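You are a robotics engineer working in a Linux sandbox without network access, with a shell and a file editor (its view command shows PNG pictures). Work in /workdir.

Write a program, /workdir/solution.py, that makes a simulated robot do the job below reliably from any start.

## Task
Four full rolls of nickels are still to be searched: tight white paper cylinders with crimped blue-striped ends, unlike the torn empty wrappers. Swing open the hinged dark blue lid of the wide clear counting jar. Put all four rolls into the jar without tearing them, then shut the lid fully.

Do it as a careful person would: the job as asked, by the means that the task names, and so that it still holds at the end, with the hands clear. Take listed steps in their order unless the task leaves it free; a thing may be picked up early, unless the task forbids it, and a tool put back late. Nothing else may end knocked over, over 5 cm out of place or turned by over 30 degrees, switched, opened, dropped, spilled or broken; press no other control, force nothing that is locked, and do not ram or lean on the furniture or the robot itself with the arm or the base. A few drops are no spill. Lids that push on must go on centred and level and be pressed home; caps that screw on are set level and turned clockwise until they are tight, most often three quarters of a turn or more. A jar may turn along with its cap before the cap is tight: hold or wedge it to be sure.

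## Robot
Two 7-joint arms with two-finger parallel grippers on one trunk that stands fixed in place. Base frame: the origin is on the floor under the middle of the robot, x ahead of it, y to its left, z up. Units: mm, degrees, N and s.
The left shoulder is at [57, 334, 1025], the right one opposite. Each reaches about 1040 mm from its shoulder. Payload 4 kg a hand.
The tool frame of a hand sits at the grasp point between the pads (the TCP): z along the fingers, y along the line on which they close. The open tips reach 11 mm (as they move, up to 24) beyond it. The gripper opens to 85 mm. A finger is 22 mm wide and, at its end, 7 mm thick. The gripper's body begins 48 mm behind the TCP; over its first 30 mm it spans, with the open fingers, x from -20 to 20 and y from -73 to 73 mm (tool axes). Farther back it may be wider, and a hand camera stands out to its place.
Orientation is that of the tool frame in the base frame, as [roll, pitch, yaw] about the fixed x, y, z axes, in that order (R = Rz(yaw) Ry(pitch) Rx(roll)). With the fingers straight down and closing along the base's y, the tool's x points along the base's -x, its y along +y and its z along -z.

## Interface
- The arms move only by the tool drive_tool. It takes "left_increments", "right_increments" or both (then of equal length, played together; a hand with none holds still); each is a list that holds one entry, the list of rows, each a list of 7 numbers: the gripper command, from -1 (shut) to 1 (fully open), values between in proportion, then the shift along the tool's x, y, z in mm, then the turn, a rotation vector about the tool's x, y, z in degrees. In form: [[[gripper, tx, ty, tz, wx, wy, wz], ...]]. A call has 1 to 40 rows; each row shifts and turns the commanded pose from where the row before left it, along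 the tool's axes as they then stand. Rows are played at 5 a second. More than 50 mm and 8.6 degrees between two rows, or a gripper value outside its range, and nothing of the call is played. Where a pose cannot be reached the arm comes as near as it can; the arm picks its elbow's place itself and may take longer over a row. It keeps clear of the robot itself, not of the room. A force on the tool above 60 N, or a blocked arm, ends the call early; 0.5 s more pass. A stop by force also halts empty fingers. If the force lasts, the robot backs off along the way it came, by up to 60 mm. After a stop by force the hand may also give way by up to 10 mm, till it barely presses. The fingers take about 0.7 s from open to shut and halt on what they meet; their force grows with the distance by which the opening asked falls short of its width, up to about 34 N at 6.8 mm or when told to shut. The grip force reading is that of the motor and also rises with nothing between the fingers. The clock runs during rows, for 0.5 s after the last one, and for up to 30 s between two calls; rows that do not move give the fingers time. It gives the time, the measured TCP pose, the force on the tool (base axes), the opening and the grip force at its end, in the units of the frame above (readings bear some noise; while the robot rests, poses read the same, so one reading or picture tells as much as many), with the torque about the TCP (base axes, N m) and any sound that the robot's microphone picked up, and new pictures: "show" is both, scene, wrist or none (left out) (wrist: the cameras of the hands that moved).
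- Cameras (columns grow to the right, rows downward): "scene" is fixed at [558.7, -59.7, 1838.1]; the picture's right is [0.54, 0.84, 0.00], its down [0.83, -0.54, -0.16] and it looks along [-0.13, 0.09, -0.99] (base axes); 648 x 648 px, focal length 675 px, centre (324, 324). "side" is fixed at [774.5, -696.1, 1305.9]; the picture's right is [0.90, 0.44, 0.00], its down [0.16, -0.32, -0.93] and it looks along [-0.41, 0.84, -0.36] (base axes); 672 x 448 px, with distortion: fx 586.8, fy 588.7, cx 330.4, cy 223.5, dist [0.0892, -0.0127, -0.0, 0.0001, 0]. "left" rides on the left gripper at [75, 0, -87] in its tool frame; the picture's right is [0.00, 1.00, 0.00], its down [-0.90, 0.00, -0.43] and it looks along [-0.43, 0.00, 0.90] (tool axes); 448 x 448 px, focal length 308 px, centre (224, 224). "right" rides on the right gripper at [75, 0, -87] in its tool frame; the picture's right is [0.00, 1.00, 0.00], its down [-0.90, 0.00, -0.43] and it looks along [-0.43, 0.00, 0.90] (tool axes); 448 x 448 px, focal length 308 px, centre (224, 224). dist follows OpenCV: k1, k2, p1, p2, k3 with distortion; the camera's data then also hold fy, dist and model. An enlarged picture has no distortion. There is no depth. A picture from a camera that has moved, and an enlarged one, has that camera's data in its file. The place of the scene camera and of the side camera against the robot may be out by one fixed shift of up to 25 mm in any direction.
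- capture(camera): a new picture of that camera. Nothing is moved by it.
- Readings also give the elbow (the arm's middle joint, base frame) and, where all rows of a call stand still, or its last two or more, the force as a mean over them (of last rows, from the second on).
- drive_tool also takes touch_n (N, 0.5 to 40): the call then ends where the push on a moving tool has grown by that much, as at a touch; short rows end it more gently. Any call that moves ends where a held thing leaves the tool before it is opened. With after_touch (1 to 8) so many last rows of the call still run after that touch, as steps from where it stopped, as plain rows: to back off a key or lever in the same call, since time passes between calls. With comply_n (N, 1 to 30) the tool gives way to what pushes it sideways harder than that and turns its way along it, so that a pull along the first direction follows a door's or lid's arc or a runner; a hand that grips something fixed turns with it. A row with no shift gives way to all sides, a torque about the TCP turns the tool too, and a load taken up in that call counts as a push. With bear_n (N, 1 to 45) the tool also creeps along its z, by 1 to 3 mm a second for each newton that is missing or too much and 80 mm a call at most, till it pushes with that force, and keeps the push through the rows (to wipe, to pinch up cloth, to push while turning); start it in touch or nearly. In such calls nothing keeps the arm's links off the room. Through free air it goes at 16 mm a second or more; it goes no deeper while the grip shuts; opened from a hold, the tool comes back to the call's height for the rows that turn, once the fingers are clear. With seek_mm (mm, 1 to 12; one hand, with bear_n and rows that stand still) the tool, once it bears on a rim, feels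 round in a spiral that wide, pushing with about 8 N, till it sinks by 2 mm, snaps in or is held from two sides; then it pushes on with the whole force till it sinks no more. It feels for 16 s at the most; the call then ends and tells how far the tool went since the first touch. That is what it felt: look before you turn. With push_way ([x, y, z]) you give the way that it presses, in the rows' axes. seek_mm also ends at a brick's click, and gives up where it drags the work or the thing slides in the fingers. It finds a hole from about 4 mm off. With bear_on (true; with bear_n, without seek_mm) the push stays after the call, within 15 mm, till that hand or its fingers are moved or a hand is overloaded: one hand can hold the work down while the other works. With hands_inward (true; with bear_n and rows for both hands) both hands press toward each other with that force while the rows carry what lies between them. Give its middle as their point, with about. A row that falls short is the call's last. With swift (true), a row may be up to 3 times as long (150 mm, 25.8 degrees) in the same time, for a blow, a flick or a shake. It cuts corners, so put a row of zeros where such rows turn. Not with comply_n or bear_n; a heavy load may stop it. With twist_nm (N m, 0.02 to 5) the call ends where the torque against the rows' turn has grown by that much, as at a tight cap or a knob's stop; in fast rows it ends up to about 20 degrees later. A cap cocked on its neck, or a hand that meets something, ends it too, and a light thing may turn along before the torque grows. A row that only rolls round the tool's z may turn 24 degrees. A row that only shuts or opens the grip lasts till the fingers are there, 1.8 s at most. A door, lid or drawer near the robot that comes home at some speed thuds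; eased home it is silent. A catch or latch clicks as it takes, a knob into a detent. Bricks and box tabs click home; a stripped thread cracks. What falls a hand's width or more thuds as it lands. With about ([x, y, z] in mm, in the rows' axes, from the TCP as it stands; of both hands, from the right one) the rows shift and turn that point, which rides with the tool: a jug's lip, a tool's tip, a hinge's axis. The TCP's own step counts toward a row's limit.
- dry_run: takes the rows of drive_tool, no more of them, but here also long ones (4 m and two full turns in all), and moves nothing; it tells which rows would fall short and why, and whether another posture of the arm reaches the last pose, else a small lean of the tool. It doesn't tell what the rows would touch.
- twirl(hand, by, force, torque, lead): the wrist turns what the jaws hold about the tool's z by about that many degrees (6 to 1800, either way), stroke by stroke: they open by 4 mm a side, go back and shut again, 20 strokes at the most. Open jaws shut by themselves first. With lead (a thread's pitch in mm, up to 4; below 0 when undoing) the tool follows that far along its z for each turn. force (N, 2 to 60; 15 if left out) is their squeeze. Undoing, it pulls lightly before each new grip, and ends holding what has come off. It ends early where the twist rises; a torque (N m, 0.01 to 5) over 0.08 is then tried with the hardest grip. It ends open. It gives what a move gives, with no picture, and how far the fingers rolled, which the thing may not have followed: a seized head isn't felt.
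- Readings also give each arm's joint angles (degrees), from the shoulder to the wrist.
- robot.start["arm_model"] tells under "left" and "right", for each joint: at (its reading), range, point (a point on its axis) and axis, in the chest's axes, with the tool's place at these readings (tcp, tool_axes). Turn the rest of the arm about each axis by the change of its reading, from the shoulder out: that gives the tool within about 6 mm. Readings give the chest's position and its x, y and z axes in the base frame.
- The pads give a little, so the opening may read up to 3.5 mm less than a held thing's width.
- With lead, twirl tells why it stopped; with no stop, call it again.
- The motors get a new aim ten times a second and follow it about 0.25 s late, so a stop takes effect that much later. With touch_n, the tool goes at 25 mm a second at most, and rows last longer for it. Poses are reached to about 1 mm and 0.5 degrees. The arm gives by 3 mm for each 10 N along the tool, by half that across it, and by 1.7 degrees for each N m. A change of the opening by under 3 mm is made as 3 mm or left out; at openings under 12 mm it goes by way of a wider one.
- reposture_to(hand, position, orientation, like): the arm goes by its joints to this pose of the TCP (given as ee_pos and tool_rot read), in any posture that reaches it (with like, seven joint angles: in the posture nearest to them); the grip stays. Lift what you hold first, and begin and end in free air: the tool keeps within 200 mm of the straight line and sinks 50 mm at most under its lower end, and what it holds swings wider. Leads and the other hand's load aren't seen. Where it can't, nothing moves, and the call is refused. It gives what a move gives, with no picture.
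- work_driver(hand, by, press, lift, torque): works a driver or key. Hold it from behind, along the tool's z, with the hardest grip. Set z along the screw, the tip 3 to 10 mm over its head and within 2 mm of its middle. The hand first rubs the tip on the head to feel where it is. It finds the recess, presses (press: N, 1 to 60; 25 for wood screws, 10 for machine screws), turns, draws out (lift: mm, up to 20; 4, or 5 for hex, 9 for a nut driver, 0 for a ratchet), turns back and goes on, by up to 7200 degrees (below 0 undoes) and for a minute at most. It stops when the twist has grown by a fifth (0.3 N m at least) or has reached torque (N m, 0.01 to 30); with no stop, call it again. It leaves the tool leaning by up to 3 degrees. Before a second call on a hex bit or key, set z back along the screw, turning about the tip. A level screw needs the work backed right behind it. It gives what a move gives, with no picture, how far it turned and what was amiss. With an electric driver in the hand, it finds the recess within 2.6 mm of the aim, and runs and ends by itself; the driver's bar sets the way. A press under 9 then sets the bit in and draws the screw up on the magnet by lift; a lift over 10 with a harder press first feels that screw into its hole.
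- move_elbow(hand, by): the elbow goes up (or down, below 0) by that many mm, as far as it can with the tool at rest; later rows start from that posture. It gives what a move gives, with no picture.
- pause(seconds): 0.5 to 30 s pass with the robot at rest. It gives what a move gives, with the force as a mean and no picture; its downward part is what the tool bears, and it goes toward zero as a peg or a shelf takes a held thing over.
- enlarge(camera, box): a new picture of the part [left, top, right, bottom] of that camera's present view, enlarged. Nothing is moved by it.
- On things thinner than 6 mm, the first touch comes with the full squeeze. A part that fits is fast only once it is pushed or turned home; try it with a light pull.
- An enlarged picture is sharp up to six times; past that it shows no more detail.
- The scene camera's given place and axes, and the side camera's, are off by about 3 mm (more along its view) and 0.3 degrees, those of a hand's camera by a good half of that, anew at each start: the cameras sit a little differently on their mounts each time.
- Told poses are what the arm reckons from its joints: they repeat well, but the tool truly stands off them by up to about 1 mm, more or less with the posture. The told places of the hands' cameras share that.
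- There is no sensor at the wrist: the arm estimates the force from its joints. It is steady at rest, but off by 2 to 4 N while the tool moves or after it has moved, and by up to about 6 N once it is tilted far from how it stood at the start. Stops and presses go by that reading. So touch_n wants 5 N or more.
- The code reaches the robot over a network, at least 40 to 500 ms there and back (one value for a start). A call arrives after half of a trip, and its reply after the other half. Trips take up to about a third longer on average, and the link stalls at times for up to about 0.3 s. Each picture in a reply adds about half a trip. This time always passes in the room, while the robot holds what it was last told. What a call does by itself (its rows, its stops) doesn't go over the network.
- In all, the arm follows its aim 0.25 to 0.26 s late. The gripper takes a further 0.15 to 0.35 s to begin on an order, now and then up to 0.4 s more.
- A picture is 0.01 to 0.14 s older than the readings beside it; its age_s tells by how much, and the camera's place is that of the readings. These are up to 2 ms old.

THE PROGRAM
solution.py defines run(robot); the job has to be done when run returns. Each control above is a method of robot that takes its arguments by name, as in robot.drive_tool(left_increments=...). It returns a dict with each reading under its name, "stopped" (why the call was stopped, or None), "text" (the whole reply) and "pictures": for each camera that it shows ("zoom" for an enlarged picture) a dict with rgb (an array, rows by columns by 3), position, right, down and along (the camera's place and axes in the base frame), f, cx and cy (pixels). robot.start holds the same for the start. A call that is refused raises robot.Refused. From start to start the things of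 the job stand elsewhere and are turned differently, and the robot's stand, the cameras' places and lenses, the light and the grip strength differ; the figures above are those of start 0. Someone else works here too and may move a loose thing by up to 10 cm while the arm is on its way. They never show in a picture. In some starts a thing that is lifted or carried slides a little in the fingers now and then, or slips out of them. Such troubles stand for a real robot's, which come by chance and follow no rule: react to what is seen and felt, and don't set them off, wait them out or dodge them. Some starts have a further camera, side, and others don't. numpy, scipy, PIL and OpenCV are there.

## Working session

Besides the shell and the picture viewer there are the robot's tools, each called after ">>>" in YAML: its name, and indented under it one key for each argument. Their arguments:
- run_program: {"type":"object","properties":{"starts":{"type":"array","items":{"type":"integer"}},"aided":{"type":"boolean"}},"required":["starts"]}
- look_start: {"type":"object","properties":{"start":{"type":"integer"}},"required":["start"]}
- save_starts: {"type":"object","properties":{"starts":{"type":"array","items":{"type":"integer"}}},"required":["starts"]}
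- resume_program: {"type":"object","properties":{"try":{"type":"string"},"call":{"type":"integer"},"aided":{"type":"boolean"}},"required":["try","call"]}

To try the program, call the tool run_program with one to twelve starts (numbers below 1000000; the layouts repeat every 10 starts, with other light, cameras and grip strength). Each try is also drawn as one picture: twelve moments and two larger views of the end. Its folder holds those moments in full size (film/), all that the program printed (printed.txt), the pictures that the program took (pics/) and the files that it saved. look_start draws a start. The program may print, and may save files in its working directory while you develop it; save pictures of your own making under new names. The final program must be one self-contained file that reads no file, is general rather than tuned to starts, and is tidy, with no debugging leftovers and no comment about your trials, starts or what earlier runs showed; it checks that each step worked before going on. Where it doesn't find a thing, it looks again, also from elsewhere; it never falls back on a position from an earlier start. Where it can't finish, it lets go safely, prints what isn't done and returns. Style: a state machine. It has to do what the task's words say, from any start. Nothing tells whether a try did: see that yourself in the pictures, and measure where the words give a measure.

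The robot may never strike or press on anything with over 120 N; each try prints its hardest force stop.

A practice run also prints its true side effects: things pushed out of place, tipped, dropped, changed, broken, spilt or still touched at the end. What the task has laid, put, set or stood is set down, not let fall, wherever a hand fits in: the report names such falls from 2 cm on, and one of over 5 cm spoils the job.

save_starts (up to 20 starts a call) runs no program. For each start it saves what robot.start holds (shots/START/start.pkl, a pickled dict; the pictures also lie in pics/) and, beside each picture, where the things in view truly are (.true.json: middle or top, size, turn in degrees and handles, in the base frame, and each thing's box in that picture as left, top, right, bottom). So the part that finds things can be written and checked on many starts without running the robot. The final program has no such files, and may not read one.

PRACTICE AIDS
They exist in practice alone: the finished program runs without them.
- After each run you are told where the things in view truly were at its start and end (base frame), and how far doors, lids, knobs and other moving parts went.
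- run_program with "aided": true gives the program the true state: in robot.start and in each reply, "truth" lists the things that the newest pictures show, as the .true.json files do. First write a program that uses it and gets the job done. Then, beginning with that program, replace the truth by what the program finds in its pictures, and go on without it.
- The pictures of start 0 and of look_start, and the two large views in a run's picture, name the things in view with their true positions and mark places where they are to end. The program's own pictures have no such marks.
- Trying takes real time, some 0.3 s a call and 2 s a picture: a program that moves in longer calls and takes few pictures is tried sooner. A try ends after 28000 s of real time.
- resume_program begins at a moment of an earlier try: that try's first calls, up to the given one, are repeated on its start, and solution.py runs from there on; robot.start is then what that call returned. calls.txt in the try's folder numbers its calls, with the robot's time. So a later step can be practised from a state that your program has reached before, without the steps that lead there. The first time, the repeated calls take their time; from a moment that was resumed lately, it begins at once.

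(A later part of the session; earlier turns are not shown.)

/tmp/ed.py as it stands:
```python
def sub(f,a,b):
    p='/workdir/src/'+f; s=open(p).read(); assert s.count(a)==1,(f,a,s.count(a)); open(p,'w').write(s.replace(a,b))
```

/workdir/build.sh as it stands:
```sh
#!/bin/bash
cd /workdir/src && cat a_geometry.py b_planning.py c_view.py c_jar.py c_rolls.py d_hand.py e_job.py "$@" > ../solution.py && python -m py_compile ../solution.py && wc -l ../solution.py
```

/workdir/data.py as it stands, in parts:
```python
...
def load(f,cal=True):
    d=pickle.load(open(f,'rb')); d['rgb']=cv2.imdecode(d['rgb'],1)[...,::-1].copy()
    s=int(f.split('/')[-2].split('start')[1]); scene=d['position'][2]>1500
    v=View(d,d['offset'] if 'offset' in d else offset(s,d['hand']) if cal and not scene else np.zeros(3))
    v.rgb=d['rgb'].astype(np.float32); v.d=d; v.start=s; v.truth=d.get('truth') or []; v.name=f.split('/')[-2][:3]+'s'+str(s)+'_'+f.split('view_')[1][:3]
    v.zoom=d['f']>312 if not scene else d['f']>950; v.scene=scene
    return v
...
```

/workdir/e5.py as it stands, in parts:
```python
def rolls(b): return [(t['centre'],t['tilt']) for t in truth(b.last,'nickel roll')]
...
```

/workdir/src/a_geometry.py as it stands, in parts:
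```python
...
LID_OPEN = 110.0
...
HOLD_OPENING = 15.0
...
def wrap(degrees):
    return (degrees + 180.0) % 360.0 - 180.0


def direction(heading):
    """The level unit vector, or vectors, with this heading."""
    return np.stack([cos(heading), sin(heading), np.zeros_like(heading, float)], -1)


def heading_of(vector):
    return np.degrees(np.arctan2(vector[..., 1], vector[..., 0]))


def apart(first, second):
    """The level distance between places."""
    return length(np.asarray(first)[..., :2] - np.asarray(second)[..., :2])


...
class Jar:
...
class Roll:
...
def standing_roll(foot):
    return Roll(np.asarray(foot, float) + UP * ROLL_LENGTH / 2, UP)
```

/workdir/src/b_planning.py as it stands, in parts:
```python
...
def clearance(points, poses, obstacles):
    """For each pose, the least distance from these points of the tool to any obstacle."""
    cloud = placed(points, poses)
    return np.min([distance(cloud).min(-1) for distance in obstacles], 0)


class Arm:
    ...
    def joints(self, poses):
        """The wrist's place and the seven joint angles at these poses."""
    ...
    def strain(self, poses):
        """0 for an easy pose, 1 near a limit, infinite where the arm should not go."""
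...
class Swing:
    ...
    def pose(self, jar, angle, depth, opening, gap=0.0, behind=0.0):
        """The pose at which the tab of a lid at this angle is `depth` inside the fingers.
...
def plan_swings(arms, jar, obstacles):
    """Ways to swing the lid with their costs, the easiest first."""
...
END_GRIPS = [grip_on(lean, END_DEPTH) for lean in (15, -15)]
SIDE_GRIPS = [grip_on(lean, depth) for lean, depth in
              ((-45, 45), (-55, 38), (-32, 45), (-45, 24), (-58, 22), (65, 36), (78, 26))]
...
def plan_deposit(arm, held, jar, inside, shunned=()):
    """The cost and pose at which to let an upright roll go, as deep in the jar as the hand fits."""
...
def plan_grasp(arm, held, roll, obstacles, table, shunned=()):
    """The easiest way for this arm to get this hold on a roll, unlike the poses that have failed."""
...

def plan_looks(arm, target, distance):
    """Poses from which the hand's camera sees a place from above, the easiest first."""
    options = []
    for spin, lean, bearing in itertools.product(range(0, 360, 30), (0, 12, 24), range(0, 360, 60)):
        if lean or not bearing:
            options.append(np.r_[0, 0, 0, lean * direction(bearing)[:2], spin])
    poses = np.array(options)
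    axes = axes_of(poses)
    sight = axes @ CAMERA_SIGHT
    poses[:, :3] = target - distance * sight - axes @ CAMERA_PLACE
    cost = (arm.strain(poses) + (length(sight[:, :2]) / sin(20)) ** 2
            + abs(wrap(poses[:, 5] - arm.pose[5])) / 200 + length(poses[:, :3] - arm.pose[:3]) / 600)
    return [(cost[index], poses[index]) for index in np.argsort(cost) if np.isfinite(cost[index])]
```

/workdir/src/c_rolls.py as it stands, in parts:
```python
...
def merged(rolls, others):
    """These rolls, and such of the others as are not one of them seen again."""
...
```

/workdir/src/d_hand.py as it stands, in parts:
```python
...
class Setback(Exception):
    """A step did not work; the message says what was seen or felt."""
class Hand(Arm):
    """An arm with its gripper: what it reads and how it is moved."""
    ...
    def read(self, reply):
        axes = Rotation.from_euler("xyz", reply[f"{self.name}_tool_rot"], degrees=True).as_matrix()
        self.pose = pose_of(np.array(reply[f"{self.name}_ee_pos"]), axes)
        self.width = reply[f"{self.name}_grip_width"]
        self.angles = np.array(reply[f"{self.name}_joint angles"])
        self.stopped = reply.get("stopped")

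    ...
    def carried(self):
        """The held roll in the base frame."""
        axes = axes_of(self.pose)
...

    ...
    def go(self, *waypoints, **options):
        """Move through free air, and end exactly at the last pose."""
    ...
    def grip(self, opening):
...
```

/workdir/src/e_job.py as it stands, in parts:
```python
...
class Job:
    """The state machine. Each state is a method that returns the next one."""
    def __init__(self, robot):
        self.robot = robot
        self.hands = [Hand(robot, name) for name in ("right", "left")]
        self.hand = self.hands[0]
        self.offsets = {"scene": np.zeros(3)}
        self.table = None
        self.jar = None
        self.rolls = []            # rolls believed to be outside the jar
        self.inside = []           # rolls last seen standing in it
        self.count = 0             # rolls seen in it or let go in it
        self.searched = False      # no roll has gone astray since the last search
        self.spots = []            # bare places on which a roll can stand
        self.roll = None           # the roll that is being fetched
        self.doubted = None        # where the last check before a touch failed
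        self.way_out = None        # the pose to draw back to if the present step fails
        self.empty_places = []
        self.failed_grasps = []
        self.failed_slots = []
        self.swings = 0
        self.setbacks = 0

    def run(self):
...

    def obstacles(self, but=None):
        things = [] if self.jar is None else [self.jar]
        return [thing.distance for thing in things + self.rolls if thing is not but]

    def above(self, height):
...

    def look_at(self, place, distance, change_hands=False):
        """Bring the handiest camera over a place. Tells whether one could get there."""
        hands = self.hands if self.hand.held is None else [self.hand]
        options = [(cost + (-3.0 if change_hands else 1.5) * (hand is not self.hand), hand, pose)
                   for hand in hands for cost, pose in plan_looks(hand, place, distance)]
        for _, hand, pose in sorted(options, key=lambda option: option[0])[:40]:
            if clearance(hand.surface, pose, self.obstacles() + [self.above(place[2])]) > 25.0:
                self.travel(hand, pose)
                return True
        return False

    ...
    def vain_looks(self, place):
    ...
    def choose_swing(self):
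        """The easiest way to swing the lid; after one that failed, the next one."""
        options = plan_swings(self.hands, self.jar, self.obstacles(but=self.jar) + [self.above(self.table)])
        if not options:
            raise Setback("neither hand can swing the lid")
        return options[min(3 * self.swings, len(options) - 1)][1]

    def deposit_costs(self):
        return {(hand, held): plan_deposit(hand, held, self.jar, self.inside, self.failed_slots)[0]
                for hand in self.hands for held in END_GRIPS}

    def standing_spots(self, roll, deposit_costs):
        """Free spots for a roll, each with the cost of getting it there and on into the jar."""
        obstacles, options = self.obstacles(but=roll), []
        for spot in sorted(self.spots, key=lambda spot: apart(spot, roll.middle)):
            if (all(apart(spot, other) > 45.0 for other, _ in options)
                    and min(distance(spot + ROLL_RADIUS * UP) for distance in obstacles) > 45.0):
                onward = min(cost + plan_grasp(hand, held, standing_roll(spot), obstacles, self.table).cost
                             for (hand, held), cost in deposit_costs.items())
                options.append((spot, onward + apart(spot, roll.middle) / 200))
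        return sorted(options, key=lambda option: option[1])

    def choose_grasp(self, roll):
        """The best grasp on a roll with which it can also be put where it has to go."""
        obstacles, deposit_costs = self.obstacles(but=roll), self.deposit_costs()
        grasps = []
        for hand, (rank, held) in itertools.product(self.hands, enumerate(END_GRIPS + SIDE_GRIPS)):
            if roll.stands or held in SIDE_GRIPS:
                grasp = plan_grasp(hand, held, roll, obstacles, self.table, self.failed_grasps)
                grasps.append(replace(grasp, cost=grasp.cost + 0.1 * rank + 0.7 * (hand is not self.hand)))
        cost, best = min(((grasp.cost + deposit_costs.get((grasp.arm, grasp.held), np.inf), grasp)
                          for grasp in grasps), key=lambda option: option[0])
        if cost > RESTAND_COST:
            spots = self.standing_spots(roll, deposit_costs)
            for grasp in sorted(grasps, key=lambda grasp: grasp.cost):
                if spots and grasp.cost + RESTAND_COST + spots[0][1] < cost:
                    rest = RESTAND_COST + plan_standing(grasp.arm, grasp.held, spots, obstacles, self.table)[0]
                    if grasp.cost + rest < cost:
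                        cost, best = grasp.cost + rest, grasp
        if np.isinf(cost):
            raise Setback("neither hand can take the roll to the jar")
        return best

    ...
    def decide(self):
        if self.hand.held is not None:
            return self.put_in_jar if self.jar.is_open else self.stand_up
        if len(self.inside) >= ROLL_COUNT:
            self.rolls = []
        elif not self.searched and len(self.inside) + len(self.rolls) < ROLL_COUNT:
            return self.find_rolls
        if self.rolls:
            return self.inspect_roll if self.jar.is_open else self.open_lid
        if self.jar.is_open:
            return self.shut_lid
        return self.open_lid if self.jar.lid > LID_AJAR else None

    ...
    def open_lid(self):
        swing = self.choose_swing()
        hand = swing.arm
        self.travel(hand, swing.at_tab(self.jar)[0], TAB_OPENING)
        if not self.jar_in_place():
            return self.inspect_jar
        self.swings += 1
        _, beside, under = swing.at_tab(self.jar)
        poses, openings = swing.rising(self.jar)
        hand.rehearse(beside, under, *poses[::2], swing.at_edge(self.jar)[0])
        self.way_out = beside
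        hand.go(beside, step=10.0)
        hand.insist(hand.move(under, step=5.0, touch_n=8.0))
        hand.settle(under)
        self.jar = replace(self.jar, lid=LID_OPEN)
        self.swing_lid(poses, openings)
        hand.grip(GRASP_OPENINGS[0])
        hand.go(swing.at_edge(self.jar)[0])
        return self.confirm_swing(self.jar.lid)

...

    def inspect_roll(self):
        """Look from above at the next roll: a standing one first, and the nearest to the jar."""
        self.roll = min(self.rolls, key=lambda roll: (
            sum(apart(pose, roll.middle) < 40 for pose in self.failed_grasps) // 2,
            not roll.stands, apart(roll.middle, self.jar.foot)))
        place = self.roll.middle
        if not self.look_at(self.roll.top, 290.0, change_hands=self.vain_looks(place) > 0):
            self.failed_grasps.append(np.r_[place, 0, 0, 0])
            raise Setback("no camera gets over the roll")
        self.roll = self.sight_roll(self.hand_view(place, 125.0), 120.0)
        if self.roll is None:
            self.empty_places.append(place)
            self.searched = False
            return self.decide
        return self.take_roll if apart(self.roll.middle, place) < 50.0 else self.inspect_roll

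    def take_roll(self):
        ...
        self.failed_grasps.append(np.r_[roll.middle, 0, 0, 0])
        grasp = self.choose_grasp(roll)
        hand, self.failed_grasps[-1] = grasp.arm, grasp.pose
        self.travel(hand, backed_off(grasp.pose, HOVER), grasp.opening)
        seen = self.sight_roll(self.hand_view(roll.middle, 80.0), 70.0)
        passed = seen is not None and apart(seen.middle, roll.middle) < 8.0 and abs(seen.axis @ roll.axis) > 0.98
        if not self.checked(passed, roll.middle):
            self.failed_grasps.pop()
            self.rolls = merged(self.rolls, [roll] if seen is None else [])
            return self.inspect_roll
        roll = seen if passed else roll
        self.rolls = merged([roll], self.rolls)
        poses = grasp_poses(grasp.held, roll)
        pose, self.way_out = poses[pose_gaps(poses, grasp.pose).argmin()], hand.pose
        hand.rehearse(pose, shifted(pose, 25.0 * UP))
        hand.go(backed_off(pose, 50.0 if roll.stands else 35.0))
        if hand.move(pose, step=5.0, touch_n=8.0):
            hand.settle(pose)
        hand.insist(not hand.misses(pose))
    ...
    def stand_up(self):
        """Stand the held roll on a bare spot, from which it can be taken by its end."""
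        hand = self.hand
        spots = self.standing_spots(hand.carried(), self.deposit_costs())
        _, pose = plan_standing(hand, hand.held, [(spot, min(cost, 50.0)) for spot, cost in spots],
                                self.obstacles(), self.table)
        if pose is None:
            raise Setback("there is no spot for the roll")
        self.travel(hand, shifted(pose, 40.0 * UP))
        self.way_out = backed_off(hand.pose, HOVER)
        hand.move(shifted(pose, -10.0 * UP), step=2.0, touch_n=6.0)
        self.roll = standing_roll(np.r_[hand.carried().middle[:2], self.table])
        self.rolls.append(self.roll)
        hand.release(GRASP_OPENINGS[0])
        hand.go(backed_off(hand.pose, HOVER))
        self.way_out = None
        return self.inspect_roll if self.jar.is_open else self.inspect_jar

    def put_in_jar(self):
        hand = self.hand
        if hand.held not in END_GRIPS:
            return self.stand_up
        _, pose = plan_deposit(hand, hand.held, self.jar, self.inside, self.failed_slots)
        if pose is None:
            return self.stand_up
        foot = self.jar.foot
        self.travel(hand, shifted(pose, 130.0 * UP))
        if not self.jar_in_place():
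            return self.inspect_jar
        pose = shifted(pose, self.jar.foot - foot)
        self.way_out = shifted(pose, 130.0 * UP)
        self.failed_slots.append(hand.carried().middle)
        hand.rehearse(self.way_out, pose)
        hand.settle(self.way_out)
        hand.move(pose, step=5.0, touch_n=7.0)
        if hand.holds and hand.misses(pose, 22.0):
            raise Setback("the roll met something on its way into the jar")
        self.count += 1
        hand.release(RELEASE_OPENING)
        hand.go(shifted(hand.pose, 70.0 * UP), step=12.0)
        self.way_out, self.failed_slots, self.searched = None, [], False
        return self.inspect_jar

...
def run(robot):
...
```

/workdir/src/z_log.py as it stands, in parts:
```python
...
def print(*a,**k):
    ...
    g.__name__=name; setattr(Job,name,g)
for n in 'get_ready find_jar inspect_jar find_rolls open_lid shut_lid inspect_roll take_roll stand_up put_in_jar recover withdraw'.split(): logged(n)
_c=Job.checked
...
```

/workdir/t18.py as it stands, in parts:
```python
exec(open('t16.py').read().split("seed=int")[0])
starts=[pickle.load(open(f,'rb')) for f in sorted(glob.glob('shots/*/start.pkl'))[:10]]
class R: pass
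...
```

```bash
cd /workdir; cp -r src /tmp/src_026; cat > /tmp/e2.py <<'EOF'
import sys; sys.path.insert(0,'/tmp')
from ed import sub
sub('e_job.py','''    def obstacles(self, but=None):
        things = [] if self.jar is None else [self.jar]
        return [thing.distance for thing in things + self.rolls if thing is not but]
''','''    def obstacles(self, but=None, lid=None):
        """The distances to the things that are known; with `lid`, as if the lid stood at that angle."""
        jars = [] if self.jar is None else [self.jar if lid is None else replace(self.jar, lid=lid)]
        return [thing.distance for thing in jars + self.rolls if thing is not but]
''')
sub('e_job.py','''    def look_at(self, place, distance, change_hands=False):''','''    def look_at(self, place, distance, screen=None, change_hands=False):''')
sub('e_job.py','''plan_looks(hand, place, distance)]''','''plan_looks(hand, place, distance, screen)]''')
sub('b_planning.py','''def plan_looks(arm, target, distance):
    """Poses from which the hand's camera sees a place from above, the easiest first."""''','''def plan_looks(arm, target, distance, screen=None):
    """Poses from which the hand's camera sees a place from above and past a screen, the easiest first."""''')
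sub('b_planning.py','''    return [(cost[index], poses[index]) for index in np.argsort(cost)''','''    if screen is not None:
        gaps = screen(target - np.linspace(0.15, 1.0, 24)[:, None, None] * distance * sight).min(0)
        cost += np.maximum(30.0 - gaps, 0) / 5
    return [(cost[index], poses[index]) for index in np.argsort(cost)''')
sub('e_job.py','''        return {(hand, held): plan_deposit(hand, held, self.jar, self.inside, self.failed_slots)[0]
''','''        jar = replace(self.jar, lid=LID_OPEN)
        return {(hand, held): plan_deposit(hand, held, jar, self.inside, self.failed_slots)[0]
''')
sub('e_job.py','''        obstacles, options = self.obstacles(but=roll), []
''','''        obstacles, options = self.obstacles(but=roll, lid=LID_OPEN), []
''')
sub('e_job.py','''    def choose_grasp(self, roll):
        """The best grasp on a roll with which it can also be put where it has to go."""
        obstacles, deposit_costs = self.obstacles(but=roll), self.deposit_costs()
        grasps = []
        for hand, (rank, held) in itertools.product(self.hands, enumerate(END_GRIPS + SIDE_GRIPS)):
            if roll.stands or held in SIDE_GRIPS:
                grasp = plan_grasp(hand, held, roll, obstacles, self.table, self.failed_grasps)
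                grasps.append(replace(grasp, cost=grasp.cost + 0.1 * rank + 0.7 * (hand is not self.hand)))
        cost, best = min(((grasp.cost + deposit_costs.get((grasp.arm, grasp.held), np.inf), grasp)
                          for grasp in grasps), key=lambda option: option[0])
''','''    def grasps_on(self, roll, obstacles, shunned=()):
        for hand, (rank, held) in itertools.product(self.hands, enumerate(END_GRIPS + SIDE_GRIPS)):
            if roll.stands or held in SIDE_GRIPS:
                grasp = plan_grasp(hand, held, roll, obstacles, self.table, shunned)
                yield replace(grasp, cost=grasp.cost + 0.1 * rank + 0.7 * (hand is not self.hand))

    def behind_lid(self, roll):
        """Whether a roll is so much easier to take with the lid shut that it should be moved then."""
        opened, shut = (min(grasp.cost for grasp in self.grasps_on(roll, self.obstacles(roll, lid)))
                        for lid in (LID_OPEN, 0.0))
        return opened > shut + (6.0 if self.jar.is_open else 2.5)

    def choose_grasp(self, roll):
        """The best grasp on a roll with which it can also be put where it has to go."""
        obstacles, deposit_costs = self.obstacles(but=roll), self.deposit_costs()
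        grasps = list(self.grasps_on(roll, obstacles, self.failed_grasps))
        direct = deposit_costs if self.jar.is_open else {}
        cost, best = min(((grasp.cost + direct.get((grasp.arm, grasp.held), np.inf), grasp)
                          for grasp in grasps), key=lambda option: option[0])
''')
sub('e_job.py','''            return self.put_in_jar if self.jar.is_open else self.stand_up
''','''            return self.put_in_jar if self.jar.is_open and self.hand.held in END_GRIPS else self.stand_up
''')
sub('e_job.py','''            return self.inspect_roll if self.jar.is_open else self.open_lid
''','''            return self.choose_roll
''')
sub('e_job.py','''    def inspect_roll(self):
        """Look from above at the next roll: a standing one first, and the nearest to the jar."""
        self.roll = min(self.rolls, key=lambda roll: (
            sum(apart(pose, roll.middle) < 40 for pose in self.failed_grasps) // 2,
            not roll.stands, apart(roll.middle, self.jar.foot)))
        place = self.roll.middle
        if not self.look_at(self.roll.top, 290.0, change_hands=self.vain_looks(place) > 0):
''','''    def choose_roll(self):
        """Standing rolls go first, the nearest to the jar; with the lid shut, only those behind it."""
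        def turn(roll):
            failures = sum(apart(pose, roll.middle) < 40 for pose in self.failed_grasps)
            return failures // 2, not roll.stands, apart(roll.middle, self.jar.foot)

        for roll in sorted(self.rolls, key=turn):
            if self.behind_lid(roll) != self.jar.is_open:
                self.roll = roll
                return self.inspect_roll
        return self.shut_lid if self.jar.is_open else self.open_lid

    def inspect_roll(self):
        """Measure the chosen roll from above."""
        place = self.roll.middle
        if not self.look_at(self.roll.top, 290.0, self.jar.distance, change_hands=self.vain_looks(place) > 0):
''')
sub('e_job.py','''            self.rolls = merged(self.rolls, [roll] if seen is None else [])
            return self.inspect_roll
''','''            self.rolls = merged(self.rolls, [roll] if seen is None else [])
            return self.choose_roll
''')
sub('e_job.py','''        self.way_out = None
        return self.put_in_jar
''','''        self.way_out = None
        return self.decide
''')
sub('e_job.py','''        return self.inspect_roll if self.jar.is_open else self.inspect_jar
''','''        return self.choose_roll if self.jar.is_open else self.inspect_jar
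''')
sub('e_job.py','''        if hand.held not in END_GRIPS:
            return self.stand_up
''','')
sub('e_job.py','''        self.roll = standing_roll(np.r_[hand.carried().middle[:2], self.table])
        self.rolls.append(self.roll)
''','''        self.rolls.append(standing_roll(np.r_[hand.carried().middle[:2], self.table]))
''')
sub('e_job.py','''        """The easiest way to swing the lid; after one that failed, the next one."""
        options = plan_swings(self.hands, self.jar, self.obstacles(but=self.jar) + [self.above(self.table)])
        if not options:
            raise Setback("neither hand can swing the lid")
        return options[min(3 * self.swings, len(options) - 1)][1]
''','''        """The easiest way to swing the lid; after one that failed, another."""
        options = plan_swings(self.hands, self.jar, self.obstacles(but=self.jar) + [self.above(self.table)])
        if not options:
            raise Setback("neither hand can swing the lid")
        self.swings += 1
        return options[3 * (self.swings - 1) % len(options)][1]
''')
s=open('/workdir/src/e_job.py').read()
a='''        if not self.jar_in_place():
            return self.inspect_jar
        self.swings += 1
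'''
assert s.count(a)==2
open('/workdir/src/e_job.py','w').write(s.replace(a,'''        if not self.jar_in_place():
            self.swings -= 1
            return self.inspect_jar
'''))
sub('z_log.py','inspect_roll take_roll','choose_roll inspect_roll take_roll')
EOF
python /tmp/e2.py; ./build.sh z_log.py; cat > t16.py <<'EOF'
"""offline: the state machine's planning on random layouts with the model's reach"""
import sys,pickle,glob,time
import numpy as np
src=''.join(open('/workdir/src/'+f).read() for f in 'a_geometry.py b_planning.py c_view.py c_jar.py c_rolls.py d_hand.py e_job.py'.split())
import types
M=types.ModuleType('M'); sys.modules['M']=M; exec(compile(src,'M','exec'),M.__dict__)
from M import *
np.set_printoptions(suppress=True,precision=0)
seed=int(sys.argv[1]); rng=np.random.default_rng(seed)
starts=[pickle.load(open(f,'rb')) for f in sorted(glob.glob('shots/*/start.pkl'))[:10]]
class R: Refused=KeyError
out=[]
def follow(h,poses,openings=None,**o):
    poses=np.asarray(poses); h.pose=poses[-1].copy(); h.pose[5]=wrap(h.pose[5])
    if 'touch_n' in o and o['touch_n']==6.0: h.pose[2]+=10
    if openings is not None: h.opening=float(np.broadcast_to(openings,len(poses))[-1])
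    h.width=max(h.opening,22.) if h.opening==HOLD_OPENING else h.opening; h.angles=h.joints(h.pose)[1]
    return True
Hand.follow=follow; Hand.rehearse=lambda h,*p:None
def unwind(h): out.append('UNWIND'); h.pose=h.rest.copy(); h.angles=h.joints(h.pose)[1]
Hand.unwind=unwind
class J(Job):
    def hand_view(s,*a): return None
    def jar_in_place(s): return True
    def sight_roll(s,v,r): return s.roll
    def inspect_jar(s):
        if not s.look_at(s.jar.rim,320.): out.append('NOLOOK')
        return s.decide
    def find_rolls(s): s.searched=True; return s.decide
    def get_ready(s): return s.inspect_jar
    def choose_swing(s):
        w=Job.choose_swing(s); out.append(('shut' if s.jar.is_open else 'open')+w.arm.name[0]); return w
    def choose_grasp(s,r):
        g=Job.choose_grasp(s,r); out.append('%s%d:%.0f'%(g.arm.name[0],(END_GRIPS+SIDE_GRIPS).index(g.held),g.cost)); return g
    def travel(s,h,p,o=None):
        try: Job.travel(s,h,p,o)
        except Setback:
            out.append('\n   %s %s -> %s strain %.1f %.1f clear %s\n'%(h.name,h.pose,p,h.strain(h.pose),h.strain(p),clearance(h.surface,np.array([h.pose,p]),s.obstacles()))); raise
def release(h,o):
    if h.held is not None and apart(h.carried().middle,job.jar.foot)<50: job.inside.append(standing_roll(np.r_[h.carried().middle[:2],764.]))
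    h.grip(o); h.held=None
Hand.release=release
M.print=lambda t: out.append('['+t[:60]+']' if not t.startswith('Done') else 'ok')
fixed=[(480,-20,[469,-149],283),(530,80,[454,3],221),(530,80,[467,-92],271)] if seed==0 else []
for it in range(int(sys.argv[2])):
    r=R(); r.start=starts[it%10]; job=J(r); job.table=760.; job.offsets.update(left=0,right=0)
    bx=rng.choice([480,530,580]); by=rng.choice([-20,30,80])
    while True:
        foot=np.array([bx+rng.uniform(-150,20),by+rng.uniform(-300,-50),760.])
        if foot[0]>395 and 103<apart(foot,[bx,by])<(160 if seed%2==0 else 999): break
    hd=rng.uniform(0,360) if seed%2 else heading_of(foot-[bx,by,0])+rng.uniform(-70,50)
    if it<len(fixed): bx,by,foot,hd=fixed[it]; foot=np.r_[foot,760.]
    job.rolls=[standing_roll([bx,by,760]),standing_roll([bx,by+120,760]),Roll(np.array([bx+130,by+1,773.]),direction(0.)),Roll(np.array([bx+135,by+111,773.]),direction(0.))]
    job.jar=Jar(foot,hd,0.)
    job.spots=[np.array([bx+62.,by+d,760.]) for d in range(-40,130,20)]
    for h in job.hands: h.opening=h.width=85.; h.pose=h.rest.copy(); h.angles=h.joints(h.pose)[1]
    out.clear(); t0=time.time(); job.run()
    print(bx,by,foot[:2],round(hd),*out,'%.0fs'%(time.time()-t0),flush=True)
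EOF
(OMP_NUM_THREADS=1 timeout 560 python t16.py 0 30 > /tmp/p1.txt 2>&1 &) ; OMP_NUM_THREADS=1 timeout 560 python t16.py 2 30 > /tmp/p2.txt 2>&1; sleep 8; cat /tmp/p1.txt /tmp/p2.txt | cut -c1-260
```

```text
1619 ../solution.py
480 -20 [ 469. -149.] 283 r8:1 openr r4:1 r0:0 r0:0 r0:0 r2:0 r0:0 shutr ok 19s
530 80 [454.   3.] 221 r8:1 openl l2:1 l1:0 l0:0 l0:0 r2:1 r0:0 shutl ok 20s
530 80 [467. -92.] 271 openr r0:0 
   right [525.  83. 873. -13.   7. -30.] -> [ 480. -104. 1000.  -11.   11.  315.] strain 0.0 0.0 clear [31. 22.]
 [put_in_jar: no free way for the right hand] r0:0 r2:1 r0:0 r2:0 l0:1 shutr ok 17s
530 80 [547. -49.] -75 l8:2 openr r1:3 r0:0 r0:0 r2:0 r0:0 shutr ok 18s
580 80 [572. -23.] -136 l7:5 openl [take_roll: neither hand can take the roll to the jar] [take_roll: neither hand can take the roll to the jar] l0:0 l0:0 r2:1 r0:0 r2:0 r0:0 shutl ok 22s
580 80 [508. -31.] -133 r8:2 openl l1:3 l1:0 l0:0 r2:1 l0:1 shutl ok 19s
530 30 [505. -92.] -60 r8:1 openr r0:2 r0:0 r0:0 r2:0 r1:0 shutr ok 16s
480 -20 [ 454. -166.] -166 openr r0:0 r0:0 r2:1 r1:0 r2:0 r0:0 shutr ok 13s
580 80 [471.   2.] -187 r8:2 openr l1:1 l0:0 l0:0 r2:1 r0:0 shutr ok 17s
480 -20 [ 424. -118.] -123 r8:1 openl r5:1 r1:0 r0:0 r0:0 r2:0 l0:1 shutl ok 21s
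530 -20 [ 450. -115.] -125 r8:1 openl l2:1 l0:0 
   left [590. -14. 873.  -4.  14. -75.] -> [ 453. -132. 1000.   -4.   14.  285.] strain 0.0 0.0 clear [25. 22.]
 [put_in_jar: no free way for the left hand] 
   left [590. -14. 873.  -4.  14. -75.] -> [ 412.  -49. 1108.   -6.   10.  300.] strain 0.0 0.0 clear [25. 62.]
 [inspect_jar: no free way for the left hand] 
   left [590. -14. 873.  -4.  14. -75.] -> [ 412.  -49. 1108.   -6.   10.  300.] strain 0.0 0.0 clear [25. 62.]
 [inspect_jar: no free way for the left hand] 
   left [590. -14. 873.  -4.  14. -75.] -> [ 412.  -49. 1108.   -6.   10.  300.] strain 0.0 0.0 clear [25. 62.]
 [inspect_jar: no free way for the left hand] 
   left [590. -14. 873.  -4.  14. -75.] -> [ 412.  -49. 1108.   -6.   10.  300.] strain 0.0 0.0 clear [25. 62.]
 [inspect_jar: no free way for the left hand] 
   left [590. -14. 873.  -4.  14. -75.] -> [ 412.  -49. 1108.   -6.   10.  300.] strain 0.0 0.0 clear [25. 62.]
 [inspect_jar: no free way for the left hand] 
   left [590. -14. 873.  -4.  14. -75.] -> [ 412.  -49. 1108.   -6.   10.  300.] strain 0.0 0.0 clear [25. 62.]
 [inspect_jar: no free way for the left hand] 
   left [590. -14. 873.  -4.  14. -75.] -> [ 412.  -49. 1108.   -6.   10.  300.] strain 0.0 0.0 clear [25. 62.]
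 [inspect_jar: no free way for the left hand] 
   left [590. -14. 873.  -4.  14. -75.] -> [ 412.  -49. 1108.   -6.   10.  300.] strain 0.0 0.0 clear [25. 62.]
 [inspect_jar: no free way for the left hand] 
   left [590. -14. 873.  -4.  14. -75.] -> [ 412.  -49. 1108.   -6.   10.  300.] strain 0.0 0.0 clear [25. 62.]
 [inspect_jar: no free way for the left hand] 
   left [590. -14. 873.  -4.  14. -75.] -> [ 412.  -49. 1108.   -6.   10.  300.] strain 0.0 0.0 clear [25. 62.]
 [inspect_jar: no free way for the left hand] 
   left [590. -14. 873.  -4.  14. -75.] -> [ 412.  -49. 1108.   -6.   10.  300.] strain 0.0 0.0 clear [25. 62.]
 [inspect_jar: no free way for the left hand] 
   left [590. -14. 873.  -4.  14. -75.] -> [ 412.  -49. 1108.   -6.   10.  300.] strain 0.0 0.0 clear [25. 62.]
 [inspect_jar: no free way for the left hand] 
   left [590. -14. 873.  -4.  14. -75.] -> [ 412.  -49. 1108.   -6.   10.  300.] strain 0.0 0.0 clear [25. 62.]
 [inspect_jar: no free way for the left hand] 
   left [590. -14. 873.  -4.  14. -75.] -> [ 412.  -49. 1108.   -6.   10.  300.] strain 0.0 0.0 clear [25. 62.]
 [inspect_jar: no free way for the left hand] [Not done: 0 of 4 rolls are known to be in the jar, and its l] 49s
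580 80 [452.  -4.] -210 openl l1:0 l0:0 r2:1 
   right [ 430. -530. 1155.    0.   -0.    0.] -> [631.  81. 858. -45.  -0.  -0.] strain 0.0 0.1 clear [425.  18.]
 [take_roll: no free way for the right hand] r7:1 r0:0 r2:0 r0:1 shutl ok 16s
530 30 [546. -76.] -114 l8:3 openl [take_roll: neither hand can take the roll to the jar] [take_roll: neither hand can take the roll to the jar] l1:0 l0:0 r2:1 r1:0 r2:0 r1:0 shutl ok 25s
580 -20 [ 461. -100.] -119 openl l1:1 l0:0 l8:3 l0:0 r2:1 r0:0 shutl ok 17s
480 80 [444. -41.] -157 openr r1:0 r0:0 l8:2 l0:0 r2:1 r0:0 shutr ok 13s
580 30 [ 585. -130.] -89 openr r1:0 r0:0 r4:1 r0:0 r2:0 r0:0 shutr ok 17s
580 -20 [445. -75.] -159 openl 
   left [ 430.  530. 1155.    0.    0.    0.] -> [ 323. -120.  976.  -51.  -19.  -69.] strain 0.0 0.8 clear [498.  82.]
 [open_lid: no free way for the left hand] openr l1:1 l0:0 l8:1 l0:0 r2:1 r0:0 shutl ok 21s
530 -20 [ 447. -102.] -149 r8:1 openl l2:1 l1:0 l0:0 l0:0 r2:1 r0:0 shutl ok 19s
530 80 [434. -42.] -143 openl l1:0 l0:0 l8:4 l1:0 r2:1 r0:0 shutl ok 15s
580 30 [512. -67.] -123 r8:1 openl l5:1 l1:0 l0:0 l0:0 r2:1 r0:0 shutl ok 20s
580 30 [485. -21.] -128 r8:1 openl l5:2 l1:0 l0:0 l0:0 r3:1 r0:0 shutl ok 19s
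480 30 [402. -51.] -194 r8:1 openl 
   left [ 430.  530. 1155.    0.    0.    0.] -> [279. -51. 976. -49. -40. -82.] strain 0.0 0.7 clear [444.  73.]
 [open_lid: no free way for the left hand] openr r1:0 r0:0 r0:0 r2:0 l0:1 shutl ok 19s
580 80 [485. -21.] -176 r8:2 openr l1:1 l0:0 l0:0 r2:1 r0:0 shutr ok 16s
530 30 [461. -54.] -115 r8:1 openl l2:1 l1:0 l0:0 l0:0 r2:1 r0:0 shutl ok 19s
580 -20 [ 561. -177.] -156 openr r0:0 r1:0 r2:1 r0:0 r2:0 r1:0 shutr ok 14s
480 30 [489. -99.] -57 r8:1 openr r0:3 
   right [475.  33. 873. -13.   7. -30.] -> [ 505. -102. 1000.  -14.    4.  345.] strain 0.0 0.0 clear [ 5. 22.]
 [put_in_jar: no free way for the right hand] r1:0 r0:0 r2:0 r0:0 shutr ok 18s
530 80 [447. -32.] -144 r8:1 openl l1:1 l0:0 l0:0 r2:1 r0:0 shutl ok 17s
530 30 [ 527. -129.] -103 openr r1:0 r0:0 r5:2 r0:1 r2:0 r1:0 shutr ok 16s
530 80 [436.  16.] -192 r8:1 openr l0:3 l0:0 l0:0 r2:1 r0:0 shutr ok 15s
580 -20 [ 481. -116.] -195 openl l0:0 l0:0 l7:1 l0:0 r2:1 r0:0 shutl ok 14s
530 30 [ 530. -100.] -58 r3:2 openr r1:4 r0:0 r0:0 r2:0 r0:0 shutr ok 16s
530 30 [454. -47.] -131 r8:1 openl l2:1 l1:0 
   left [592.  36. 873.   0.  15.  90.] -> [ 452.  -30. 1000.   -0.  -15.  270.] strain 0.0 0.0 clear [23. 22.]
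 [put_in_jar: no free way for the left hand] l0:0 l0:0 r2:1 r0:0 shutl ok 22s
480 80 [415. -47.] -147 openl l1:1 l0:0 l8:2 l0:0 r2:1 r0:0 shutl ok 13s
580 30 [508. -46.] -104 r8:1 openr l5:3 l0:0 l0:0 l0:0 r2:1 r0:0 shutr ok 19s
530 30 [ 546. -122.] -62 r3:2 openr r1:0 r0:0 r0:0 r2:0 r1:0 shutr ok 16s
580 30 [589. -82.] -86 l8:3 openr [take_roll: neither hand can take the roll to the jar] [take_roll: neither hand can take the roll to the jar] r0:0 
   right [637.  93. 873. -13.   7. -30.] -> [ 602.  -93. 1000.  -11.   11.  315.] strain 0.2 0.0 clear [31. 22.]
 [put_in_jar: no free way for the right hand] r0:0 r2:0 r0:0 r2:0 r0:0 shutr ok 26s
580 30 [480. -38.] -121 r8:1 openl l4:2 l1:0 l0:0 l0:0 r2:1 r0:0 shutl ok 20s
480 -20 [ 423. -122.] -141 r8:1 openr r5:1 r1:0 r0:0 r0:0 r2:0 r0:0 shutr ok 19s
580 80 [525. -42.] -161 r8:2 openr r0:1 l1:1 l0:0 r2:1 r0:1 shutr ok 16s
530 30 [441. -96.] -185 openr r1:0 r0:0 r2:1 l0:1 r2:1 r0:0 shutr ok 12s
580 30 [ 530. -113.] -96 r8:1 openr r1:0 r0:0 
   right [638.  34. 873. -11.  11. -45.] -> [ 540. -127. 1000.  -11.   11.  315.] strain 0.0 0.0 clear [22. 22.]
 [put_in_jar: no free way for the right hand] 
   right [638.  34. 873. -11.  11. -45.] -> [ 491.  -46. 1108.   -6.   10.  300.] strain 0.0 0.0 clear [22. 35.]
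 [inspect_jar: no free way for the right hand] 
   right [638.  34. 873. -11.  11. -45.] -> [ 491.  -46. 1108.   -6.   10.  300.] strain 0.0 0.0 clear [22. 35.]
 [inspect_jar: no free way for the right hand] 
   right [638.  34. 873. -11.  11. -45.] -> [ 491.  -46. 1108.   -6.   10.  300.] strain 0.0 0.0 clear [22. 35.]
 [inspect_jar: no free way for the right hand] 
   right [638.  34. 873. -11.  11. -45.] -> [ 491.  -46. 1108.   -6.   10.  300.] strain 0.0 0.0 clear [22. 35.]
 [inspect_jar: no free way for the right hand] 
   right [638.  34. 873. -11.  11. -45.] -> [ 491.  -46. 1108.   -6.   10.  300.] strain 0.0 0.0 clear [22. 35.]
 [inspect_jar: no free way for the right hand] 
   right [638.  34. 873. -11.  11. -45.] -> [ 491.  -46. 1108.   -6.   10.  300.] strain 0.0 0.0 clear [22. 35.]
 [inspect_jar: no free way for the right hand] 
   right [638.  34. 873. -11.  11. -45.] -> [ 491.  -46. 1108.   -6.   10.  300.] strain 0.0 0.0 clear [22. 35.]
 [inspect_jar: no free way for the right hand] 
   right [638.  34. 873. -11.  11. -45.] -> [ 491.  -46. 1108.   -6.   10.  300.] strain 0.0 0.0 clear [22. 35.]
 [inspect_jar: no free way for the right hand] 
   right [638.  34. 873. -11.  11. -45.] -> [ 491.  -46. 1108.   -6.   10.  300.] strain 0.0 0.0 clear [22. 35.]
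 [inspect_jar: no free way for the right hand] 
   right [638.  34. 873. -11.  11. -45.] -> [ 491.  -46. 1108.   -6.   10.  300.] strain 0.0 0.0 clear [22. 35.]
 [inspect_jar: no free way for the right hand] 
   right [638.  34. 873. -11.  11. -45.] -> [ 491.  -46. 1108.   -6.   10.  300.] strain 0.0 0.0 clear [22. 35.]
 [inspect_jar: no free way for the right hand] 
   right [638.  34. 873. -11.  11. -45.] -> [ 491.  -46. 1108.   -6.   10.  300.] strain 0.0 0.0 clear [22. 35.]
 [inspect_jar: no free way for the right hand] 
   right [638.  34. 873. -11.  11. -45.] -> [ 491.  -46. 1108.   -6.   10.  300.] strain 0.0 0.0 clear [22. 35.]
 [inspect_jar: no free way for the right hand] 
   right [638.  34. 873. -11.  11. -45.] -> [ 491.  -46. 1108.   -6.   10.  300.] strain 0.0 0.0 clear [22. 35.]
 [inspect_jar: no free way for the right hand] [Not done: 1 of 4 rolls are known to be in the jar, and its l] 48s
480 80 [493. -42.] -65 openr r4:1 r1:0 r0:0 l8:2 l0:0 r2:1 r1:0 shutr ok 16s
530 80 [535. -36.] -51 l8:2 openr l5:1 l0:0 l0:0 l1:0 r2:1 r1:0 shutr ok 19s
580 -20 [ 476. -141.] -172 openr r0:0 r1:0 r8:1 r0:0 r2:0 r0:0 shutr ok 13s
530 -20 [ 516. -166.] -132 r3:2 openl l1:0 
   left [535. -17. 873.  13.   7.  30.] -> [ 533. -165. 1000.  -15.    0.  180.] strain 0.0 0.0 clear [20. 22.]
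 [put_in_jar: no free way for the left hand] l0:0 r0:1 r2:0 r0:0 shutl ok 20s
480 80 [402. -55.] -78 openr r0:0 r0:0 r8:1 r0:0 r2:0 l0:1 shutr ok 13s
480 30 [ 490. -116.] -137 r8:1 openl l0:0 l0:0 r0:1 r2:0 r0:0 shutl ok 15s
580 -20 [ 482. -114.] -151 r8:1 openr l1:3 l0:0 l0:0 r2:1 r0:0 shutr ok 17s
580 -20 [ 485. -125.] -102 openr r1:1 
   right [578. -14. 873.  -4.  14. 105.] -> [ 475. -112. 1000.    7.  -13.  300.] strain 0.0 0.0 clear [14. 22.]
 [put_in_jar: no free way for the right hand] 
   right [578. -14. 873.  -4.  14. 105.] -> [ 523. -192. 1108.    6.  -10.  120.] strain 0.0 0.0 clear [ 14. 112.]
 [inspect_jar: no free way for the right hand] 
   right [578. -14. 873.  -4.  14. 105.] -> [ 523. -192. 1108.    6.  -10.  120.] strain 0.0 0.0 clear [ 14. 112.]
 [inspect_jar: no free way for the right hand] 
   right [578. -14. 873.  -4.  14. 105.] -> [ 523. -192. 1108.    6.  -10.  120.] strain 0.0 0.0 clear [ 14. 112.]
 [inspect_jar: no free way for the right hand] 
   right [578. -14. 873.  -4.  14. 105.] -> [ 523. -192. 1108.    6.  -10.  120.] strain 0.0 0.0 clear [ 14. 112.]
 [inspect_jar: no free way for the right hand] 
   right [578. -14. 873.  -4.  14. 105.] -> [ 523. -192. 1108.    6.  -10.  120.] strain 0.0 0.0 clear [ 14. 112.]
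 [inspect_jar: no free way for the right hand] 
   right [578. -14. 873.  -4.  14. 105.] -> [ 523. -192. 1108.    6.  -10.  120.] strain 0.0 0.0 clear [ 14. 112.]
 [inspect_jar: no free way for the right hand] 
   right [578. -14. 873.  -4.  14. 105.] -> [ 523. -192. 1108.    6.  -10.  120.] strain 0.0 0.0 clear [ 14. 112.]
 [inspect_jar: no free way for the right hand] 
   right [578. -14. 873.  -4.  14. 105.] -> [ 523. -192. 1108.    6.  -10.  120.] strain 0.0 0.0 clear [ 14. 112.]
 [inspect_jar: no free way for the right hand] 
   right [578. -14. 873.  -4.  14. 105.] -> [ 523. -192. 1108.    6.  -10.  120.] strain 0.0 0.0 clear [ 14. 112.]
 [inspect_jar: no free way for the right hand] 
   right [578. -14. 873.  -4.  14. 105.] -> [ 523. -192. 1108.    6.  -10.  120.] strain 0.0 0.0 clear [ 14. 112.]
 [inspect_jar: no free way for the right hand] 
   right [578. -14. 873.  -4.  14. 105.] -> [ 523. -192. 1108.    6.  -10.  120.] strain 0.0 0.0 clear [ 14. 112.]
 [inspect_jar: no free way for the right hand] 
   right [578. -14. 873.  -4.  14. 105.] -> [ 523. -192. 1108.    6.  -10.  120.] strain 0.0 0.0 clear [ 14. 112.]
 [inspect_jar: no free way for the right hand] 
   right [578. -14. 873.  -4.  14. 105.] -> [ 523. -192. 1108.    6.  -10.  120.] strain 0.0 0.0 clear [ 14. 112.]
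 [inspect_jar: no free way for the right hand] 
   right [578. -14. 873.  -4.  14. 105.] -> [ 523. -192. 1108.    6.  -10.  120.] strain 0.0 0.0 clear [ 14. 112.]
 [inspect_jar: no free way for the right hand] [Not done: 0 of 4 rolls are known to be in the jar, and its l] 42s
530 30 [433. -89.] -187 openr r1:0 r0:0 r2:1 l0:1 r2:1 r0:0 shutr ok 12s
530 30 [447. -88.] -123 r8:1 openl l1:0 l0:0 l0:0 r2:1 r0:0 shutl ok 17s
530 80 [542. -26.] -138 l8:3 openl l1:1 l0:0 l0:0 r2:1 r0:0 shutl ok 18s
530 80 [460.  -7.] -106 r8:1 openl l2:1 l1:0 l0:0 l0:0 r2:1 r0:0 shutl ok 18s
530 30 [ 524. -105.] -136 r3:2 openl l1:0 l0:0 r0:1 r2:0 r0:0 shutl ok 16s
530 80 [442.   3.] -169 r8:1 openl l2:1 l1:0 l0:0 l0:0 r2:1 r0:0 shutl ok 17s
480 -20 [ 422. -151.] -168 openr r0:0 r0:0 r8:1 r0:0 r2:0 r0:0 shutr ok 12s
580 30 [563. -91.] -114 l8:2 openl l5:1 l1:0 l0:0 r0:1 r2:0 r1:0 
   right [636.  92. 873. -14.   4. 165.] -> [ 548.  -99. 1002.   15.   -0.  360.] strain 0.0 0.0 clear [40. 24.]
 [put_in_jar: no free way for the right hand] 
   right [636.  92. 873. -14.   4. 165.] -> [ 578. -117. 1120.    0.    0.  120.] strain 0.0 0.1 clear [40. 96.]
 [inspect_jar: no free way for the right hand] 
   right [636.  92. 873. -14.   4. 165.] -> [ 578. -117. 1120.    0.    0.  120.] strain 0.0 0.1 clear [40. 96.]
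 [inspect_jar: no free way for the right hand] 
   right [636.  92. 873. -14.   4. 165.] -> [ 578. -117. 1120.    0.    0.  120.] strain 0.0 0.1 clear [40. 96.]
 [inspect_jar: no free way for the right hand] 
   right [636.  92. 873. -14.   4. 165.] -> [ 578. -117. 1120.    0.    0.  120.] strain 0.0 0.1 clear [40. 96.]
 [inspect_jar: no free way for the right hand] 
   right [636.  92. 873. -14.   4. 165.] -> [ 578. -117. 1120.    0.    0.  120.] strain 0.0 0.1 clear [40. 96.]
 [inspect_jar: no free way for the right hand] 
   right [636.  92. 873. -14.   4. 165.] -> [ 578. -117. 1120.    0.    0.  120.] strain 0.0 0.1 clear [40. 96.]
 [inspect_jar: no free way for the right hand] 
   right [636.  92. 873. -14.   4. 165.] -> [ 578. -117. 1120.    0.    0.  120.] strain 0.0 0.1 clear [40. 96.]
 [inspect_jar: no free way for the right hand] 
   right [636.  92. 873. -14.   4. 165.] -> [ 578. -117. 1120.    0.    0.  120.] strain 0.0 0.1 clear [40. 96.]
 [inspect_jar: no free way for the right hand] 
   right [636.  92. 873. -14.   4. 165.] -> [ 578. -117. 1120.    0.    0.  120.] strain 0.0 0.1 clear [40. 96.]
 [inspect_jar: no free way for the right hand] 
   right [636.  92. 873. -14.   4. 165.] -> [ 578. -117. 1120.    0.    0.  120.] strain 0.0 0.1 clear [40. 96.]
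 [inspect_jar: no free way for the right hand] 
   right [636.  92. 873. -14.   4. 165.] -> [ 578. -117. 1120.    0.    0.  120.] strain 0.0 0.1 clear [40. 96.]
 [inspect_jar: no free way for the right hand] 
   right [636.  92. 873. -14.   4. 165.] -> [ 578. -117. 1120.    0.    0.  120.] strain 0.0 0.1 clear [40. 96.]
 [inspect_jar: no free way for the right hand] 
   right [636.  92. 873. -14.   4. 165.] -> [ 578. -117. 1120.    0.    0.  120.] strain 0.0 0.1 clear [40. 96.]
 [inspect_jar: no free way for the right hand] 
   right [636.  92. 873. -14.   4. 165.] -> [ 578. -117. 1120.    0.    0.  120.] strain 0.0 0.1 clear [40. 96.]
 [inspect_jar: no free way for the right hand] [Not done: 3 of 4 rolls are known to be in the jar, and its l] 52s
```

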